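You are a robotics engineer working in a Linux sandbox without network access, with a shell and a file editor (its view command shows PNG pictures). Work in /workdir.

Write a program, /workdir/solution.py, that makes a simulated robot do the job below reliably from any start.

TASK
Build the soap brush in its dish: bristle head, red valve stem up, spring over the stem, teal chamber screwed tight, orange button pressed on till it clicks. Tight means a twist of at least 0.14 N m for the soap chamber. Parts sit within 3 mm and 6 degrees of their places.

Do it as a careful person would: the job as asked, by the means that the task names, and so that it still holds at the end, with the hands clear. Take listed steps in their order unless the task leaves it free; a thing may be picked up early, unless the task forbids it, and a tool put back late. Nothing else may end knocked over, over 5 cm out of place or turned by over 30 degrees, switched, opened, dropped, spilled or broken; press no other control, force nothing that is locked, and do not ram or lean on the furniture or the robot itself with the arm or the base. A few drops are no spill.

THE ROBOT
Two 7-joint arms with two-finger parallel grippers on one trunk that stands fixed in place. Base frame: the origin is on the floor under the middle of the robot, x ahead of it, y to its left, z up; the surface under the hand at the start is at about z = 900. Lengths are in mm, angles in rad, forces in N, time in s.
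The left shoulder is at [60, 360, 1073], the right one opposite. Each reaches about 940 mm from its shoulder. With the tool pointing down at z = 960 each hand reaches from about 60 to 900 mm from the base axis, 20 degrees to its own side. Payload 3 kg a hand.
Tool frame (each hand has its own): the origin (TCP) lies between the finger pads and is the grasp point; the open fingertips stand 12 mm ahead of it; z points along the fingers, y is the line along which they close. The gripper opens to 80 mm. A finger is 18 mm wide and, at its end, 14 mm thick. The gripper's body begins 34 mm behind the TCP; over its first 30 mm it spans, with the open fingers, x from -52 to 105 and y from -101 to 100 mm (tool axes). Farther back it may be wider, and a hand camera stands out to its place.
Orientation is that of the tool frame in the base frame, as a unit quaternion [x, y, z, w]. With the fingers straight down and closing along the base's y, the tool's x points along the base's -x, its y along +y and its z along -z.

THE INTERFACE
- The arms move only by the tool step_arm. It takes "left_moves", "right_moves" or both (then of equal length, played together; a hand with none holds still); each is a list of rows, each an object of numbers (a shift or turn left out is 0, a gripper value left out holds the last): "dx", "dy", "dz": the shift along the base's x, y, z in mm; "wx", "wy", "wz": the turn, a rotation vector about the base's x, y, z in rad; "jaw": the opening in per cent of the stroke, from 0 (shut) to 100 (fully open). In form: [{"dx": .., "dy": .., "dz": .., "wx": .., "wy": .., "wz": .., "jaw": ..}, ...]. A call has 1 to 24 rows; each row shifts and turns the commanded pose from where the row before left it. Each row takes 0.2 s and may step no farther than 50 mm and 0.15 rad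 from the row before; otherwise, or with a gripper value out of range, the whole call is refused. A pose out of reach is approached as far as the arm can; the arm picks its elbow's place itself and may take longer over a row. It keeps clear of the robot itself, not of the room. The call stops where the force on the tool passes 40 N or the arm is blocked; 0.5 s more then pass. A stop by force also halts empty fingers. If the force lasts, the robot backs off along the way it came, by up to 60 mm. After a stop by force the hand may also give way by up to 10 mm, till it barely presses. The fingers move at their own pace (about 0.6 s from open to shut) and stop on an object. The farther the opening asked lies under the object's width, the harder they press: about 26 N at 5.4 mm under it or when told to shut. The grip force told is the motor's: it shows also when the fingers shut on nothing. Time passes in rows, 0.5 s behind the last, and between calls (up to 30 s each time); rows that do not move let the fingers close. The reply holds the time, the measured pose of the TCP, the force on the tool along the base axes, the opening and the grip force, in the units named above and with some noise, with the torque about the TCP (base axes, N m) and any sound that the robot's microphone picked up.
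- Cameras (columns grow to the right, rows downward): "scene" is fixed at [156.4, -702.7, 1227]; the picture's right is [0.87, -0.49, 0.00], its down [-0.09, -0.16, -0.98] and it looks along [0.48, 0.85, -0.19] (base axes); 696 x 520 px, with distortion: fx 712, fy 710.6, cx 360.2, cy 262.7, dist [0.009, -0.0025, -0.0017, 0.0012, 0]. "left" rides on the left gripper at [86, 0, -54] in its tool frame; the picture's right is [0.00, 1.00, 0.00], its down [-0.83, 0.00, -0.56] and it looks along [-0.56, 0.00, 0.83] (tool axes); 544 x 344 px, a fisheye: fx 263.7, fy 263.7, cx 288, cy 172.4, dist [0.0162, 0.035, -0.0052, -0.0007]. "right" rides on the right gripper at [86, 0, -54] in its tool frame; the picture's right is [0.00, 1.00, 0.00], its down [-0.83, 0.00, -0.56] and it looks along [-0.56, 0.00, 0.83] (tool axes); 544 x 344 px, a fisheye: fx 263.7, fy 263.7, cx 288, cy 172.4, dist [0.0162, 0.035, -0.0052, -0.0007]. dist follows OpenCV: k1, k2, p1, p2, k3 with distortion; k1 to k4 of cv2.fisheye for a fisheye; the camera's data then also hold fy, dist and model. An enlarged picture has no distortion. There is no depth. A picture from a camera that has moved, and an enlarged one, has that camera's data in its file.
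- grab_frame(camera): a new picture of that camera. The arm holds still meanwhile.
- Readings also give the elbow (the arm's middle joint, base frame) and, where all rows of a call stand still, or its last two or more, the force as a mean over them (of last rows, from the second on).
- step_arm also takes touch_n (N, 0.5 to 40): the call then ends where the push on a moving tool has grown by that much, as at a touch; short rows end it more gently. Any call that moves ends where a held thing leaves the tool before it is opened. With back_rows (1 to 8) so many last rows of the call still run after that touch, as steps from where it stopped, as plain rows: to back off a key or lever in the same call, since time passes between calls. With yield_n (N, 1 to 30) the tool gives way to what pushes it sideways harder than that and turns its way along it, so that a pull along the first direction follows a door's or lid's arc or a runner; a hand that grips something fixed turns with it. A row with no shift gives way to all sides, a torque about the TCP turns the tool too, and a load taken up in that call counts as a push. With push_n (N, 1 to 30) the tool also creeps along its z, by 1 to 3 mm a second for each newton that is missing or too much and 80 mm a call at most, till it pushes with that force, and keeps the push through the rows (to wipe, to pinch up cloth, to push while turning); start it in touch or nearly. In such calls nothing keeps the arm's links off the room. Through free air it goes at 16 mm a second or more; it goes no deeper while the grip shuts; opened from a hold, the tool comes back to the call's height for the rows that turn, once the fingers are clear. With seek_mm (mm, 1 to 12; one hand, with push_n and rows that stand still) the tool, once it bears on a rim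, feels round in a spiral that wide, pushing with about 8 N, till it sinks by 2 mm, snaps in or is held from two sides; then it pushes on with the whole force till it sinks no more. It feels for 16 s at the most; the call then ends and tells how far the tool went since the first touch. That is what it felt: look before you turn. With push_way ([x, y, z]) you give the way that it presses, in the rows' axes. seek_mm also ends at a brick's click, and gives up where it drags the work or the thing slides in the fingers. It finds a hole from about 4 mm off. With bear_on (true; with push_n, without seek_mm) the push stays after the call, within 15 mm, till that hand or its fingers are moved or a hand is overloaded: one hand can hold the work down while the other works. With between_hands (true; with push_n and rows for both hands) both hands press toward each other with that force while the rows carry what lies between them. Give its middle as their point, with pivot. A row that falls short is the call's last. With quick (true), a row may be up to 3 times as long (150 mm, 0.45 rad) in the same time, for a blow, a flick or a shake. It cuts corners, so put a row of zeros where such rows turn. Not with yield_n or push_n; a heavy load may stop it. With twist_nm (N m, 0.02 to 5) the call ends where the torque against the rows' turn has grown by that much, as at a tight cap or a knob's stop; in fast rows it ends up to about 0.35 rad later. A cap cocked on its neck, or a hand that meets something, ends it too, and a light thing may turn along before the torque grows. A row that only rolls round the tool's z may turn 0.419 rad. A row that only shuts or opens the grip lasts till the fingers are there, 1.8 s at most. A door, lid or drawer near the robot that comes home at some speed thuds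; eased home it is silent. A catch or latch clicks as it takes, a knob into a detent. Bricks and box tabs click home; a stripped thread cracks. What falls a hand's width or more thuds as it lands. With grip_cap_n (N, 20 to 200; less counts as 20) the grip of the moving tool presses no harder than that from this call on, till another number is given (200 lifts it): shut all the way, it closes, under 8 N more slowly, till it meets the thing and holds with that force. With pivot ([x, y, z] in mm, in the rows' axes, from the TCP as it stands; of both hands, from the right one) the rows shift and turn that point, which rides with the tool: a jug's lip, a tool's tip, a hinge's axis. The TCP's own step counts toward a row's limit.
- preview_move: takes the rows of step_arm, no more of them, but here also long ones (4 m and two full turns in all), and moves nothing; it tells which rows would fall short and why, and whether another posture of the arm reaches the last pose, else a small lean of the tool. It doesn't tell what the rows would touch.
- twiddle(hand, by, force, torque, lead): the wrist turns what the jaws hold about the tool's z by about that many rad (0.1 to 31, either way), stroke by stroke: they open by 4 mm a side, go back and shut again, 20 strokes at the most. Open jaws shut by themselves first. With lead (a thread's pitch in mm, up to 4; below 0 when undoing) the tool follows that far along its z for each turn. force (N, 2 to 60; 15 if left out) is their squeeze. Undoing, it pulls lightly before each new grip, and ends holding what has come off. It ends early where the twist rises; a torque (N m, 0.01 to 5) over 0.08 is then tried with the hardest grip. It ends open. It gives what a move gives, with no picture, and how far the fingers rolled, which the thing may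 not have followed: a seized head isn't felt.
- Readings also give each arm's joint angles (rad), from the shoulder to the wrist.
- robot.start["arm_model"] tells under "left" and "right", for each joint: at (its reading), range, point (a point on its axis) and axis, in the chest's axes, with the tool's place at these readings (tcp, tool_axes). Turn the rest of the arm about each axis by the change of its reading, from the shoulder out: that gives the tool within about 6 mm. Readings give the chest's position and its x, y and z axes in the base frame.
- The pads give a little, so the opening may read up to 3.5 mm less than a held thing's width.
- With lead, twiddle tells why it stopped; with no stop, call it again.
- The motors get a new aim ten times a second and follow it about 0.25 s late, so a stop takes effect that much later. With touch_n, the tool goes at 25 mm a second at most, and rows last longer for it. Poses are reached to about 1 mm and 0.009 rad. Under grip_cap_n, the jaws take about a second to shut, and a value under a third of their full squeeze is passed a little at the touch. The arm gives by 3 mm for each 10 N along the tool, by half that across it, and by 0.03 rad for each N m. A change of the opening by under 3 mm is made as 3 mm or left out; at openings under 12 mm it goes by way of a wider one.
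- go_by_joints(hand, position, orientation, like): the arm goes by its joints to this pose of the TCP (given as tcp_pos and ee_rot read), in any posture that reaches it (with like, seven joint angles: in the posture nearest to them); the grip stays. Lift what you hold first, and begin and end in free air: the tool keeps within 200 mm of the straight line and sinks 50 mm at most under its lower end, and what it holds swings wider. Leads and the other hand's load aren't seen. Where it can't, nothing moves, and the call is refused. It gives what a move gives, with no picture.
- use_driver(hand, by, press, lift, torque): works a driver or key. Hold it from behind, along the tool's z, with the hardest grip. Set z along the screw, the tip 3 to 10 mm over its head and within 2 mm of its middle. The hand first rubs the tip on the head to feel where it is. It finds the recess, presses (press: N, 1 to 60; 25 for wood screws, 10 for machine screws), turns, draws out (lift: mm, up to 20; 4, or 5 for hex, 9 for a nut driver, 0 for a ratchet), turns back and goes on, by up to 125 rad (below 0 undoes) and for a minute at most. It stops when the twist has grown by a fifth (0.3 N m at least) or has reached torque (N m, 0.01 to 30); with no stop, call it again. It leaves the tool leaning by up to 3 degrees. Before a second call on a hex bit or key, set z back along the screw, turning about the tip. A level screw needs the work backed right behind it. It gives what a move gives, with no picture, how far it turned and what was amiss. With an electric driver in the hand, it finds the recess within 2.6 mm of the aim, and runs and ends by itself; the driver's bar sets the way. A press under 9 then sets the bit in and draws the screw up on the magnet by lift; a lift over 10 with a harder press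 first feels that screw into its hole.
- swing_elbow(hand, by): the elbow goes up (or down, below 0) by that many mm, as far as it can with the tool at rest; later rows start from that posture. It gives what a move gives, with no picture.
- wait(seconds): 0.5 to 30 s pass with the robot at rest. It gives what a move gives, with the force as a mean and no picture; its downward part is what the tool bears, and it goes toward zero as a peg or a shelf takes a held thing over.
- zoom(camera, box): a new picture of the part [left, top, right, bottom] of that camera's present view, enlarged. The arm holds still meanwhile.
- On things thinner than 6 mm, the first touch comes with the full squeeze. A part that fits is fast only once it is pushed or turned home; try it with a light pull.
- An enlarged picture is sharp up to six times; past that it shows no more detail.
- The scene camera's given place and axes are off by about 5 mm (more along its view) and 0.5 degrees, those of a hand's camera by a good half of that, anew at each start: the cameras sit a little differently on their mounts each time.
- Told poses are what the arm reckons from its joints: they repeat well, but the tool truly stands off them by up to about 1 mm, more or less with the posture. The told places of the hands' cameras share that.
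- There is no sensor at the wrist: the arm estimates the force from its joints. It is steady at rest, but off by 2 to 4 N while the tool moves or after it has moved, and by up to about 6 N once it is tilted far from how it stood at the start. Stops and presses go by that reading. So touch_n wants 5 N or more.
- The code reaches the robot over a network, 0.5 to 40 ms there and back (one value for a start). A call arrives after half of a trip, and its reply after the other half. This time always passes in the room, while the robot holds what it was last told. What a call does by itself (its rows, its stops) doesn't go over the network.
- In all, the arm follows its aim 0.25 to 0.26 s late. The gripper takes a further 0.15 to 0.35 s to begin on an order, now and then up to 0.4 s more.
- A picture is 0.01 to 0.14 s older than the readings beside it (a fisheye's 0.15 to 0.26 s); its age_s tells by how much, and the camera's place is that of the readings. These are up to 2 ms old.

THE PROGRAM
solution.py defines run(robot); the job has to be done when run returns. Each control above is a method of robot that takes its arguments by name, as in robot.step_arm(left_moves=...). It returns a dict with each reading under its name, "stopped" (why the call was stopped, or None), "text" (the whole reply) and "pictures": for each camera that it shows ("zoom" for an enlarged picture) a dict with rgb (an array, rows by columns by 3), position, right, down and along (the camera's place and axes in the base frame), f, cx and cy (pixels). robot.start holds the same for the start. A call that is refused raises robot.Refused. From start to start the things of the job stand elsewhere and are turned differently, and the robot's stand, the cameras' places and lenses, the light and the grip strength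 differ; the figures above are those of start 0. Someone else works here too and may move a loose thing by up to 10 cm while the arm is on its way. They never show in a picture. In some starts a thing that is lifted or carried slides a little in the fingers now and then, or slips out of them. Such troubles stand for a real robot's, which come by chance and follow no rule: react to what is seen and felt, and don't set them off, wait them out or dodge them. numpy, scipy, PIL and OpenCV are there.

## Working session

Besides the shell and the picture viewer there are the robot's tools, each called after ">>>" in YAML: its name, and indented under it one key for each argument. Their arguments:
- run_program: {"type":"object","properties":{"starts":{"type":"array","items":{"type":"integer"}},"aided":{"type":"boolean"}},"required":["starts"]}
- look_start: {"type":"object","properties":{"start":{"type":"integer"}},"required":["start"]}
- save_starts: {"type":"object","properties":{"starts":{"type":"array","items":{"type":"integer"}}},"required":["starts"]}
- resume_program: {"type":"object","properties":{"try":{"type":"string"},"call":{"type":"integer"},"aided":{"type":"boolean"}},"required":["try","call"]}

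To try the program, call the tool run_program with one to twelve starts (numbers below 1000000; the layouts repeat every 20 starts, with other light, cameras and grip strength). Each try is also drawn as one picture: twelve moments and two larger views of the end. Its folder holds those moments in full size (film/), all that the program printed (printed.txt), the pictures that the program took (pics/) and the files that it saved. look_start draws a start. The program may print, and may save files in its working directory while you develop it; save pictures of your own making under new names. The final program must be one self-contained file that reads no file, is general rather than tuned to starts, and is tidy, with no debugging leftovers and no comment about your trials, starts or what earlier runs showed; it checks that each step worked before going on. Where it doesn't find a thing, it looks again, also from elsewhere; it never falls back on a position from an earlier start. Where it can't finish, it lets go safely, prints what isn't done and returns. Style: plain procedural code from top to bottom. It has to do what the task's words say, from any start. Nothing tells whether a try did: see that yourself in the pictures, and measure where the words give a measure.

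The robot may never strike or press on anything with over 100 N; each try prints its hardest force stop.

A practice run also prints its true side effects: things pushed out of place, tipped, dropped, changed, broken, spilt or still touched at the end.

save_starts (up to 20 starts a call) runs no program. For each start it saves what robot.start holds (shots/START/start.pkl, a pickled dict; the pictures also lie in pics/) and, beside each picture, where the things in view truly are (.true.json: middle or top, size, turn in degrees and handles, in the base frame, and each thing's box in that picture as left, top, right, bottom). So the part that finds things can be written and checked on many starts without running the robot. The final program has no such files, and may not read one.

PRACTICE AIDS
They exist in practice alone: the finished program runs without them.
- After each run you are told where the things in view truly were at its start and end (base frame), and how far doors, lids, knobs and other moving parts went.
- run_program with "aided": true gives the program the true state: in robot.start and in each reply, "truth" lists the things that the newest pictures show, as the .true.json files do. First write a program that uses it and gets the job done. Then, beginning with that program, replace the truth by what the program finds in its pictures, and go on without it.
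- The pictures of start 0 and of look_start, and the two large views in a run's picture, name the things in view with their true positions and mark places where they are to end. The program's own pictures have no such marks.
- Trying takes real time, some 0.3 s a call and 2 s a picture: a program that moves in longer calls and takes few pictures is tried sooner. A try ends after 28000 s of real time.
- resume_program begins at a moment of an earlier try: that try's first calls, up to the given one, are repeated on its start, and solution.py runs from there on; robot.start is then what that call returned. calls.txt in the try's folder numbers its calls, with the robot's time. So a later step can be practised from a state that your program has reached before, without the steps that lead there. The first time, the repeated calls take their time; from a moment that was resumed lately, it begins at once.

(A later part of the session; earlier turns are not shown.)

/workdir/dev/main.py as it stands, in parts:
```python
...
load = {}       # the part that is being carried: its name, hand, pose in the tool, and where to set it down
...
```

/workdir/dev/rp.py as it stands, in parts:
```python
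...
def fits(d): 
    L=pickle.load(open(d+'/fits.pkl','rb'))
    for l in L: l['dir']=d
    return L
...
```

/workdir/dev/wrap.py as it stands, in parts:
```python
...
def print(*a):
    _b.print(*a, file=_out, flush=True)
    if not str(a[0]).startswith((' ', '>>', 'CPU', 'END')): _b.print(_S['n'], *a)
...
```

View /workdir/runs/047_start103/film.png

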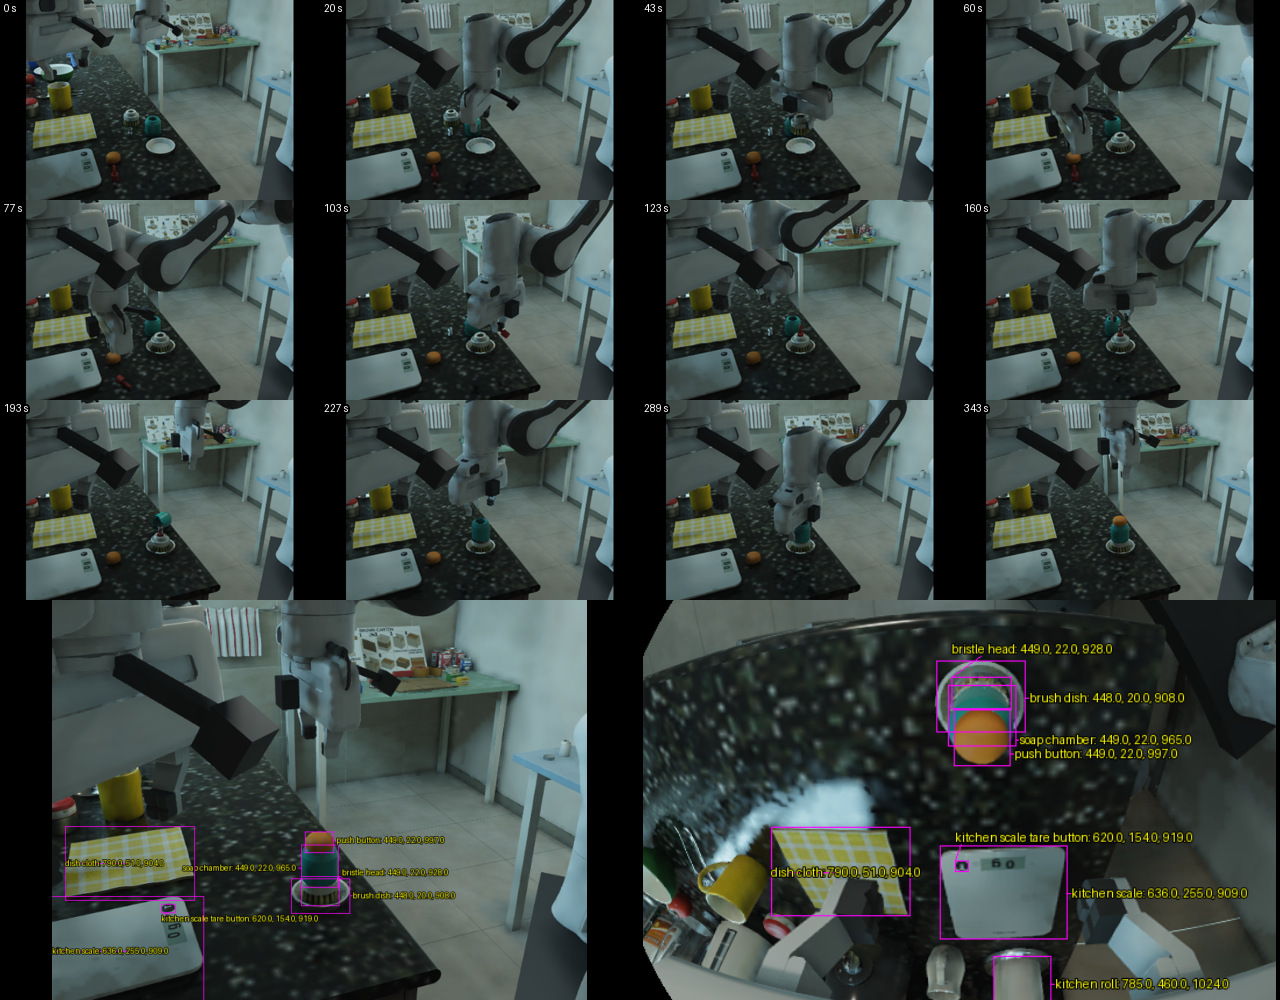

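```bash
cd /workdir && ls runs/047_start103 && ls runs/047_start103/pics | tail -20 && tail -45 runs/047_start103/calls.txt | cut -c1-220
```

```text
calls.txt
film
film.png
pics
printed.txt
solution.py
215_zoom.json
215_zoom.png
216_zoom.json
216_zoom.png
222_zoom.json
222_zoom.png
224_zoom.json
224_zoom.png
231_zoom.json
231_zoom.png
236_zoom.json
236_zoom.png
237_zoom.json
237_zoom.png
243_zoom.json
243_zoom.png
244_zoom.json
244_zoom.png
245_zoom.json
245_zoom.png
166 280.9 s step_arm
167 282.4 s step_arm
168 283.5 s step_arm
169 288.8 s step_arm
170 290.9 s step_arm
171 292.5 s step_arm
172 294.0 s step_arm
173 295.3 s step_arm
174 296.8 s step_arm
175 297.7 s step_arm
176 299.2 s step_arm
177 300.3 s step_arm
178 301.6 s step_arm
179 301.6 s zoom
180 301.7 s zoom
181 301.9 s zoom
182 302.0 s zoom
183 303.5 s step_arm
184 308.8 s step_arm
185 309.9 s step_arm
186 311.0 s step_arm
187 311.0 s zoom
188 314.6 s step_arm
189 314.6 s zoom
190 315.9 s step_arm
191 320.6 s step_arm
192 322.2 s step_arm
193 323.9 s step_arm
194 326.4 s step_arm
195 326.4 s zoom
196 328.0 s step_arm
197 330.1 s step_arm
198 331.2 s step_arm
199 332.3 s step_arm
200 332.3 s zoom
201 332.4 s zoom
202 333.7 s step_arm
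203 335.2 s step_arm
204 338.8 s step_arm
205 339.9 s step_arm
206 341.2 s step_arm
207 341.2 s zoom
208 341.3 s zoom
209 341.5 s zoom
210 343.3 s step_arm
```

```bash
cd /workdir && cat runs/047_start103/pics/243_zoom.json; echo; ls runs/047_start103/pics | grep png | tr '\n' ' '; python3 - <<'E'
from PIL import Image
ims=[Image.open(f'/workdir/runs/047_start103/pics/{n}_zoom.png').resize((420,420)) for n in (215,216,236,237,243,244)]
W=Image.new('RGB',(1260,840))
for i,im in enumerate(ims): W.paste(im,((i%3)*420,(i//3)*420))
W.save('/tmp/a.png')
E
cat dev/mk.sh; sed -n 1,110p dev/wrap.py
```

```text
{"position": [386.8, -37.5, 1091.1], "right": [-0.6981, 0.716, -0.0009], "down": [0.5936, 0.5795, 0.5585], "along": [0.4003, 0.3893, -0.8295], "f": 785.3, "cx": 275.3, "cy": 426.7, "age_s": 0.171}
000_left.png 000_right.png 000_scene.png 003_zoom.png 004_zoom.png 006_zoom.png 007_zoom.png 008_zoom.png 009_zoom.png 010_zoom.png 011_zoom.png 012_zoom.png 013_zoom.png 014_zoom.png 015_zoom.png 016_zoom.png 019_zoom.png 020_zoom.png 021_zoom.png 022_zoom.png 023_zoom.png 026_zoom.png 028_zoom.png 031_zoom.png 035_zoom.png 042_zoom.png 050_zoom.png 053_zoom.png 062_zoom.png 063_zoom.png 067_zoom.png 070_zoom.png 079_zoom.png 080_zoom.png 084_zoom.png 088_zoom.png 098_zoom.png 105_zoom.png 112_zoom.png 114_zoom.png 116_zoom.png 124_zoom.png 130_zoom.png 133_zoom.png 136_zoom.png 143_zoom.png 144_zoom.png 145_zoom.png 148_zoom.png 150_zoom.png 151_zoom.png 155_zoom.png 158_zoom.png 166_zoom.png 173_zoom.png 174_zoom.png 179_zoom.png 213_zoom.png 214_zoom.png 215_zoom.png 216_zoom.png 222_zoom.png 224_zoom.png 231_zoom.png 236_zoom.png 237_zoom.png 243_zoom.png 244_zoom.png 245_zoom.png #!/bin/bash
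# mk.sh            -> logged program;  mk.sh "['spring']" SEED -> with deliberate drops
cd /workdir; cat dev/main.py dev/wrap.py > solution.py
[ -n "$1" ] && sed "s/__DROPS__/$1/; s/__SEED__/${2:-0}/" dev/drop.py >> solution.py
python3 -c "import ast;ast.parse(open('solution.py').read())"


# ================= development logging =================
import time as _time, pickle as _pickle
np.set_printoptions(precision=1, suppress=True, linewidth=200)
_N = dict(dish='brush dish', head='bristle head', valve='brush valve', spring='valve spring', chamber='soap chamber', button='push button')
_T, _S, _LOG = {}, dict(n=0, last=''), []
def _tr(n):
    t = _T.get(_N[n])
    return f"[{t['centre'][0]:.0f} {t['centre'][1]:.0f} {t['foot_top_z'][0]:.0f}-{t['foot_top_z'][1]:.0f} t{t['tilt']}]" if t else '?'
import builtins as _b
_out = open('log.txt', 'w')
def print(*a):
    _b.print(*a, file=_out, flush=True)
    if not str(a[0]).startswith((' ', '>>', 'CPU', 'END')): _b.print(_S['n'], *a)
_call = call
def call(name, **kw):
    try: _call(name, **kw)
    finally: _S['n'] += 1; _note(name, kw, _S['r'])
    return _S['r']
class _Spy:
    def __init__(s, r): s.r = r; s.start = r.start; s.Refused = r.Refused
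    def __getattr__(s, n):
        def f(**k):
            _S['r'] = getattr(s.r, n)(**k); return _S['r']
        return f
def _note(name, kw, r):
    if name == 'zoom':
        _T.update({t['name']: t for t in r.get('truth', [])})
        return r
    h = 'left' if 'left_moves' in kw or kw.get('hand') == 'left' else 'right'
    rows = kw.get(h + '_moves', [])
    opts = {k: v for k, v in kw.items() if not k.endswith('moves')}
    tp = tool_pose(h)
    print(f"  {_S['n']:3d} t{r['clock']:.0f} {h[0]} n{len(rows)} {opts or ''} {np.array(r[h+'_tcp_pos'])} yaw{np.degrees(yaw_of(h, tp)):.0f} lean{180 - tilt_of(tp):.1f} o{r[h+'_opening']} F{np.array(r[h+'_ft_force'])} Tz{r[h+'_wrist_torque'][2]}",
          ('STOP ' + r['stopped'][:(24 if 'asked' in r['stopped'] else 300)]) if r['stopped'] else '', ('HEARD ' + str(r['heard'])) if r.get('heard') else '')
    return r
def _fitlog(f):
    def g(pic, name, *a, **k):
        if _S.get('in'): return f(pic, name, *a, **k)
        _S['in'] = 1
        t0 = _time.process_time(); before = {n: p.copy() for n, p in places.items()}
        out = f(pic, name, *a, **k); pose, q = out[:2]; _S['in'] = 0
        if pose is not None and (f.__name__ != 'spot' or q > 0.5):
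            mid = out_of(pose, HEIGHT[name] / 2 * UP)
            extra = f"held {(np.linalg.inv(pic['tool']) @ pose)[:3, 3]} guess {(np.linalg.inv(pic['tool']) @ a[0])[:3, 3]}" if f.__name__ == 'fit_held' else ''
            print(f"  {_S['n']:3d}   {f.__name__} {name} q{q:.2f} [{mid[0]:.1f} {mid[1]:.1f} {pose[2, 3]:.1f} t{tilt_of(pose):.1f}] true {_tr(name)} {extra} {_time.process_time() - t0:.1f}s")
        _LOG.append(dict(n=_S['n'], f=f.__name__, name=name, args=a, kw=k, pose=pose, q=q, places=before, built=list(built), camera=pic['camera'], tool=pic['tool'], opening=pic['opening'], holding=pic['holding'], truth=dict(_T)))
        return out
    return g
for _f in ('fit_near', 'fit_resting', 'fit_held', 'spot', 'fit_askew'):
    if _f in globals(): globals()[_f] = _fitlog(globals()[_f])
def _steplog(f):
    def g(*a, **k):
        print('>>', f.__name__, *[x for x in a if isinstance(x, (str, float))])
        out = f(*a, **k)
        if f.__name__ == 'calibrate': print('   offsets', offsets)
        return out
    g.__name__ = f.__name__
    return g
for _f in ('search', 'fetch', 'turn_over', 'pick', 'put', 'screw', 'centre', 'press', 'review', 'free_hands', 'lay_down'):
    if _f in globals(): globals()[_f] = _steplog(globals()[_f])
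_run = run
def run(robot):
    try:
        _run(_Spy(robot))
    finally:
        _pickle.dump(_LOG, open('fits.pkl', 'wb'))
        print('CPU', _time.process_time(), done)
        print('END', ' '.join(n + _tr(n) for n in _N))
```

View /tmp/a.png

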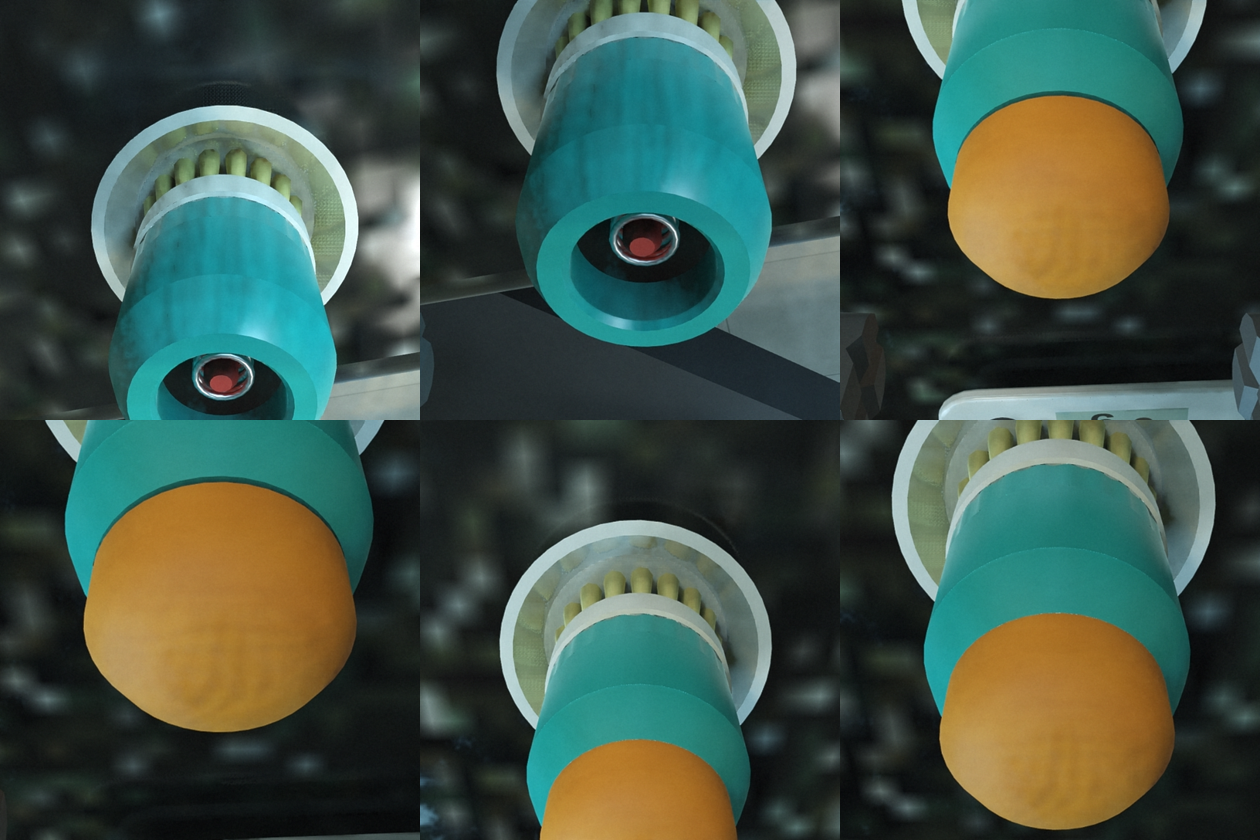

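```bash
cd /workdir && dev/mk.sh && wc -l solution.py
```

```text
1278 solution.py
```

>>> run_program:
  starts: [101,103,107]
  aided: true

```text
start 101: the program ran to its end; ended at 242 s after 156 calls; force stops 0; side effects: none; picture: runs/048_start101/film.png
truly, at the start (base frame, mm): brush dish middle [434.0, 65.0, 908.0], turned 136.0 degrees; bristle head middle [352.0, 139.0, 923.0], turned -10.0 degrees; brush valve middle [528.0, 94.0, 922.0], turned -121.0 degrees; valve spring middle [609.0, 5.0, 912.0], turned -18.0 degrees; soap chamber middle [539.0, -137.0, 926.0], turned -112.0 degrees; push button middle [510.0, -23.0, 912.0], turned 55.0 degrees; kitchen scale middle [601.0, 219.0, 909.0], turned -42.0 degrees; kitchen scale tare button middle [584.0, 119.0, 919.0], slid to -0.0 (shut 0.0, open 2.0); knob middle [749.0, 425.0, 1175.0], turned -45.0 degrees; mug of coffee middle [902.0, -138.0, 947.0], turned -75.0 degrees; kitchen roll middle [749.0, 425.0, 1024.0], turned -45.0 degrees; dish cloth middle [755.0, 16.0, 904.0], its own corners [[621.0, 16.0, 903.0], [755.0, -117.0, 904.0], [886.0, 18.0, 903.0], [754.0, 146.0, 903.0]], 100% lying open
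truly, at the end (base frame, mm): brush dish middle [435.0, 64.0, 908.0], turned 134.0 degrees; bristle head middle [436.0, 64.0, 928.0], turned 39.0 degrees; brush valve middle [435.0, 64.0, 961.0], turned 99.0 degrees; valve spring middle [435.0, 64.0, 969.0], turned -95.0 degrees; soap chamber middle [436.0, 64.0, 965.0], turned 133.0 degrees; push button middle [436.0, 64.0, 997.0], turned 117.0 degrees; kitchen scale tare button middle [584.0, 119.0, 919.0], slid to -0.0 (shut 0.0, open 2.0); kitchen scale middle [601.0, 219.0, 909.0], turned -42.0 degrees; dish cloth middle [755.0, 16.0, 904.0], its own corners [[621.0, 16.0, 903.0], [755.0, -117.0, 904.0], [886.0, 18.0, 903.0], [754.0, 146.0, 903.0]], 100% lying open
truly, parts that move: kitchen scale tare button slides from 0 (shut) to 2 (open) mm: -0 at the start, -0 to -0 on the way, -0 at the end; blender speed dial turns from 0 (shut) to 120 (open) degrees: 0 at the start, 0 to 0 on the way, 0 at the end; dial turns from 0 (shut) to 355 (open) degrees: 0 at the start, 0 to 0 on the way, 0 at the end; left crockery cupboard door turns from 0 (shut) to 100 (open) degrees: 0 at the start, 0 to 0 on the way, 0 at the end
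32 Trouble: the head is not where it was seen.
155 The brush is built.

start 103: the program ran to its end; ended at 225 s after 148 calls; force stops 0; side effects: none; picture: runs/048_start103/film.png
truly, at the start (base frame, mm): brush dish middle [448.0, 20.0, 908.0], turned -54.0 degrees; bristle head middle [614.0, -89.0, 923.0], turned -88.0 degrees; brush valve middle [493.0, 191.0, 922.0], turned -67.0 degrees; valve spring middle [575.0, -18.0, 912.0], turned 74.0 degrees; soap chamber middle [515.0, -62.0, 926.0], turned 52.0 degrees; push button middle [542.0, 126.0, 912.0], turned 45.0 degrees; kitchen scale tare button middle [620.0, 154.0, 919.0], slid to -0.0 (shut 0.0, open 2.0); kitchen scale middle [636.0, 255.0, 909.0], turned -42.0 degrees; kitchen roll middle [785.0, 460.0, 1024.0], turned -45.0 degrees; dish cloth middle [790.0, 51.0, 904.0], its own corners [[656.0, 51.0, 903.0], [790.0, -82.0, 904.0], [922.0, 54.0, 903.0], [790.0, 182.0, 903.0]], 100% lying open; milk jug middle [834.0, 304.0, 950.0], turned -135.0 degrees; blender speed dial middle [896.0, 147.0, 985.0], turned to 0.0 degrees (shut 0.0, open 120.0); blender jug middle [979.0, 195.0, 1153.0], turned -45.0 degrees; kitchen roll stand middle [785.0, 460.0, 1037.0], turned -45.0 degrees; mug of coffee middle [937.0, -102.0, 947.0], turned -75.0 degrees
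truly, at the end (base frame, mm): brush dish middle [448.0, 20.0, 908.0], turned -55.0 degrees; bristle head middle [449.0, 21.0, 928.0], turned -81.0 degrees; brush valve middle [449.0, 20.0, 961.0], turned -122.0 degrees; valve spring middle [449.0, 21.0, 969.0], turned 16.0 degrees; soap chamber middle [449.0, 21.0, 965.0], turned 72.0 degrees; push button middle [449.0, 21.0, 997.0], turned -15.0 degrees; kitchen scale tare button middle [620.0, 154.0, 919.0], slid to -0.0 (shut 0.0, open 2.0); kitchen scale middle [636.0, 255.0, 909.0], turned -42.0 degrees; dish cloth middle [790.0, 51.0, 904.0], its own corners [[656.0, 51.0, 903.0], [790.0, -82.0, 904.0], [922.0, 54.0, 903.0], [790.0, 182.0, 903.0]], 100% lying open; kitchen roll middle [785.0, 460.0, 1024.0], turned -45.0 degrees
truly, parts that move: kitchen scale tare button slides from 0 (shut) to 2 (open) mm: -0 at the start, -0 to -0 on the way, -0 at the end; blender speed dial turns from 0 (shut) to 120 (open) degrees: 0 at the start, 0 to 0 on the way, 0 at the end; dial turns from 0 (shut) to 355 (open) degrees: 0 at the start, 0 to 0 on the way, 0 at the end; left crockery cupboard door turns from 0 (shut) to 100 (open) degrees: 0 at the start, 0 to 0 on the way, 0 at the end
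147 The brush is built.

start 107: the program ran to its end; ended at 250 s after 165 calls; force stops 0; side effects: none; picture: runs/048_start107/film.png
truly, at the start (base frame, mm): brush dish middle [416.0, -70.0, 908.0], turned 63.0 degrees; bristle head middle [365.0, 55.0, 923.0], turned -175.0 degrees; brush valve middle [376.0, 163.0, 922.0], turned -7.0 degrees; valve spring middle [607.0, -131.0, 912.0], turned 65.0 degrees; soap chamber middle [558.0, -81.0, 926.0], turned 155.0 degrees; push button middle [508.0, -8.0, 912.0], turned -30.0 degrees; kitchen scale middle [601.0, 219.0, 909.0], turned -42.0 degrees; kitchen scale tare button middle [584.0, 119.0, 919.0], slid to -0.0 (shut 0.0, open 2.0); knob middle [749.0, 425.0, 1175.0], turned -45.0 degrees; kitchen roll middle [749.0, 425.0, 1024.0], turned -45.0 degrees; milk jug middle [799.0, 269.0, 950.0], turned -135.0 degrees; blender speed dial middle [861.0, 112.0, 985.0], turned to 0.0 degrees (shut 0.0, open 120.0); blender jug middle [944.0, 159.0, 1153.0], turned -45.0 degrees; dish cloth middle [755.0, 16.0, 904.0], its own corners [[621.0, 16.0, 903.0], [755.0, -117.0, 904.0], [886.0, 18.0, 903.0], [754.0, 146.0, 903.0]], 100% lying open; kitchen roll stand middle [749.0, 425.0, 1037.0], turned -45.0 degrees; blender lid middle [926.0, 177.0, 1262.0], turned -45.0 degrees
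truly, at the end (base frame, mm): brush dish middle [417.0, -71.0, 908.0], turned 56.0 degrees; bristle head middle [416.0, -71.0, 928.0], turned 67.0 degrees; brush valve middle [416.0, -71.0, 961.0], turned -139.0 degrees; valve spring middle [415.0, -71.0, 969.0], turned -87.0 degrees; soap chamber middle [416.0, -71.0, 965.0], turned 18.0 degrees; push button middle [416.0, -71.0, 997.0], turned -71.0 degrees; kitchen scale tare button middle [584.0, 119.0, 919.0], slid to -0.0 (shut 0.0, open 2.0); kitchen scale middle [601.0, 219.0, 909.0], turned -42.0 degrees; dish cloth middle [755.0, 16.0, 904.0], its own corners [[621.0, 16.0, 903.0], [755.0, -117.0, 904.0], [886.0, 18.0, 903.0], [754.0, 146.0, 903.0]], 100% lying open
truly, parts that move: kitchen scale tare button slides from 0 (shut) to 2 (open) mm: -0 at the start, -0 to -0 on the way, -0 at the end; blender speed dial turns from 0 (shut) to 120 (open) degrees: 0 at the start, 0 to 0 on the way, 0 at the end; left crockery cupboard door turns from 0 (shut) to 100 (open) degrees: 0 at the start, 0 to 0 on the way, 0 at the end; dial turns from 0 (shut) to 355 (open) degrees: 0 at the start, 0 to 0 on the way, 0 at the end
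164 The brush is built.
```

```bash
cd /workdir && for s in 101 103 107; do echo == $s; grep -n -A3 ">> centre" runs/048_start$s/log.txt | cut -c1-150 | head -5;  grep -E "fit_(resting|askew) (dish|chamber|button)" runs/048_start$s/log.txt | tail -9| cut -c1-150; done; python3 - <<'E'
import pickle
L=pickle.load(open('/workdir/runs/048_start103/fits.pkl','rb'))
print(L[-1]['truth']['brush dish'])
E
cat dev/censtat.py
```

```text
== 101
131:>> centre
132-  130   fit_resting dish q1.21 [434.5 64.4 900.0 t0.0] true [435 64 900-916 t0]  0.1s
133-  131   fit_resting chamber q1.20 [435.1 64.6 939.5 t0.0] true [435 65 939-991 t0]  0.1s
134->> pick button
--
  129   fit_resting chamber q1.21 [435.1 64.5 939.5 t0.0] true [435 65 939-991 t0]  0.1s
  130   fit_resting dish q1.21 [434.5 64.4 900.0 t0.0] true [435 64 900-916 t0]  0.1s
  131   fit_resting chamber q1.20 [435.1 64.6 939.5 t0.0] true [435 65 939-991 t0]  0.1s
  135   fit_resting button q1.16 [510.7 -22.8 900.0 t0.0] true [510 -23 900-923 t0]  0.0s
  146   fit_askew button q0.85 [436.2 64.0 986.0 t0.0] true [436 64 986-1010 t0]  0.1s
  147   fit_resting button q1.25 [435.7 64.4 986.7 t0.0] true [436 64 986-1010 t0]  0.1s
  153   fit_resting dish q1.14 [434.7 64.4 900.0 t0.0] true [435 64 900-916 t0]  0.1s
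  154   fit_resting chamber q1.18 [435.6 64.6 939.5 t0.0] true [436 64 939-991 t0]  0.1s
  155   fit_askew button q1.09 [435.8 64.5 985.4 t0.0] true [436 64 985-1009 t0]  0.1s
== 103
119:>> centre
120-  119   fit_resting dish q1.20 [448.2 20.1 900.0 t0.0] true [448 20 900-916 t0]  0.1s
121-  120   fit_resting chamber q1.02 [448.7 20.6 939.1 t0.0] true [449 21 939-991 t0]  0.1s
122->> pick button
--
  119   fit_resting dish q1.20 [448.2 20.1 900.0 t0.0] true [448 20 900-916 t0]  0.1s
  120   fit_resting chamber q1.02 [448.7 20.6 939.1 t0.0] true [449 21 939-991 t0]  0.1s
  125   fit_resting button q1.24 [542.2 126.3 900.0 t0.0] true [542 126 900-923 t0]  0.0s
  127   fit_resting button q1.25 [541.8 126.2 900.0 t0.0] true [542 126 900-923 t0]  0.0s
  138   fit_askew button q1.01 [449.1 20.8 986.0 t0.0] true [449 21 986-1010 t0]  0.0s
  139   fit_resting button q1.24 [448.8 20.5 986.5 t0.0] true [449 21 986-1010 t0]  0.1s
  145   fit_resting dish q1.14 [447.9 20.7 900.0 t0.0] true [448 20 900-916 t0]  0.1s
  146   fit_resting chamber q1.20 [448.6 20.7 939.1 t0.0] true [449 21 939-991 t0]  0.1s
  147   fit_askew button q1.09 [448.6 20.6 985.5 t0.0] true [449 21 985-1009 t0]  0.1s
== 107
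125:>> centre
126-  127   fit_resting dish q1.05 [416.3 -71.5 900.0 t0.0] true [417 -71 900-916 t0]  0.1s
127-  128   fit_resting chamber q0.86 [415.6 -70.3 939.4 t0.0] true [416 -70 939-991 t0]  0.1s
128-  129 t204 l n3  [ 415.4  -70.5 1023.3] yaw-60 lean1.8 o71.9 F[-0.1  1.4 -0.7] Tz-0.13  
--
  128   fit_resting chamber q0.86 [415.6 -70.3 939.4 t0.0] true [416 -70 939-991 t0]  0.1s
  139   fit_resting dish q1.00 [416.1 -71.4 900.0 t0.0] true [417 -71 900-916 t0]  0.1s
  140   fit_resting chamber q0.89 [415.9 -71.4 939.4 t0.0] true [416 -71 939-991 t0]  0.1s
  144   fit_resting button q1.09 [507.4 -8.1 900.0 t0.0] true [508 -8 900-923 t0]  0.0s
  155   fit_askew button q0.91 [416.3 -72.5 986.0 t0.0] true [416 -72 986-1010 t0]  0.0s
  156   fit_resting button q1.07 [416.0 -72.3 986.5 t0.0] true [416 -72 986-1010 t0]  0.1s
  162   fit_resting dish q1.00 [416.1 -71.7 900.0 t0.0] true [417 -71 900-916 t0]  0.1s
  163   fit_resting chamber q0.89 [416.0 -72.1 939.4 t0.0] true [416 -71 939-991 t0]  0.1s
  164   fit_askew button q0.91 [416.2 -72.2 985.3 t0.0] true [416 -71 985-1009 t0]  0.1s
{'name': 'brush dish', 'centre': [448.0, 20.0, 908.0], 'size': [86.0, 86.0, 16.0], 'yaw': -55.0, 'tilt': 0, 'foot_top_z': [900.0, 916.0]}
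import sys,re,numpy as np
A={'1.2':[], '1.5':[]}
for d in sys.argv[1:]:
    t=open(d+'/log.txt').read()
    for m in re.finditer(r'>> centre (\S+) ?\n(.*?)(?=\n>>|\nThe brush|\nTrouble)',t,re.S):
        ds=re.findall(r'fit_resting dish q\S+ \[(\S+) (\S+) .*\n.*fit_resting chamber q\S+ \[(\S+) (\S+)',m[2])
        o=[round(float(np.hypot(float(a)-float(c),float(b)-float(e))),1) for a,b,c,e in ds]
        A.setdefault(m[1],[]).append(o)
for k in A: print(k,sorted(A[k]))
```

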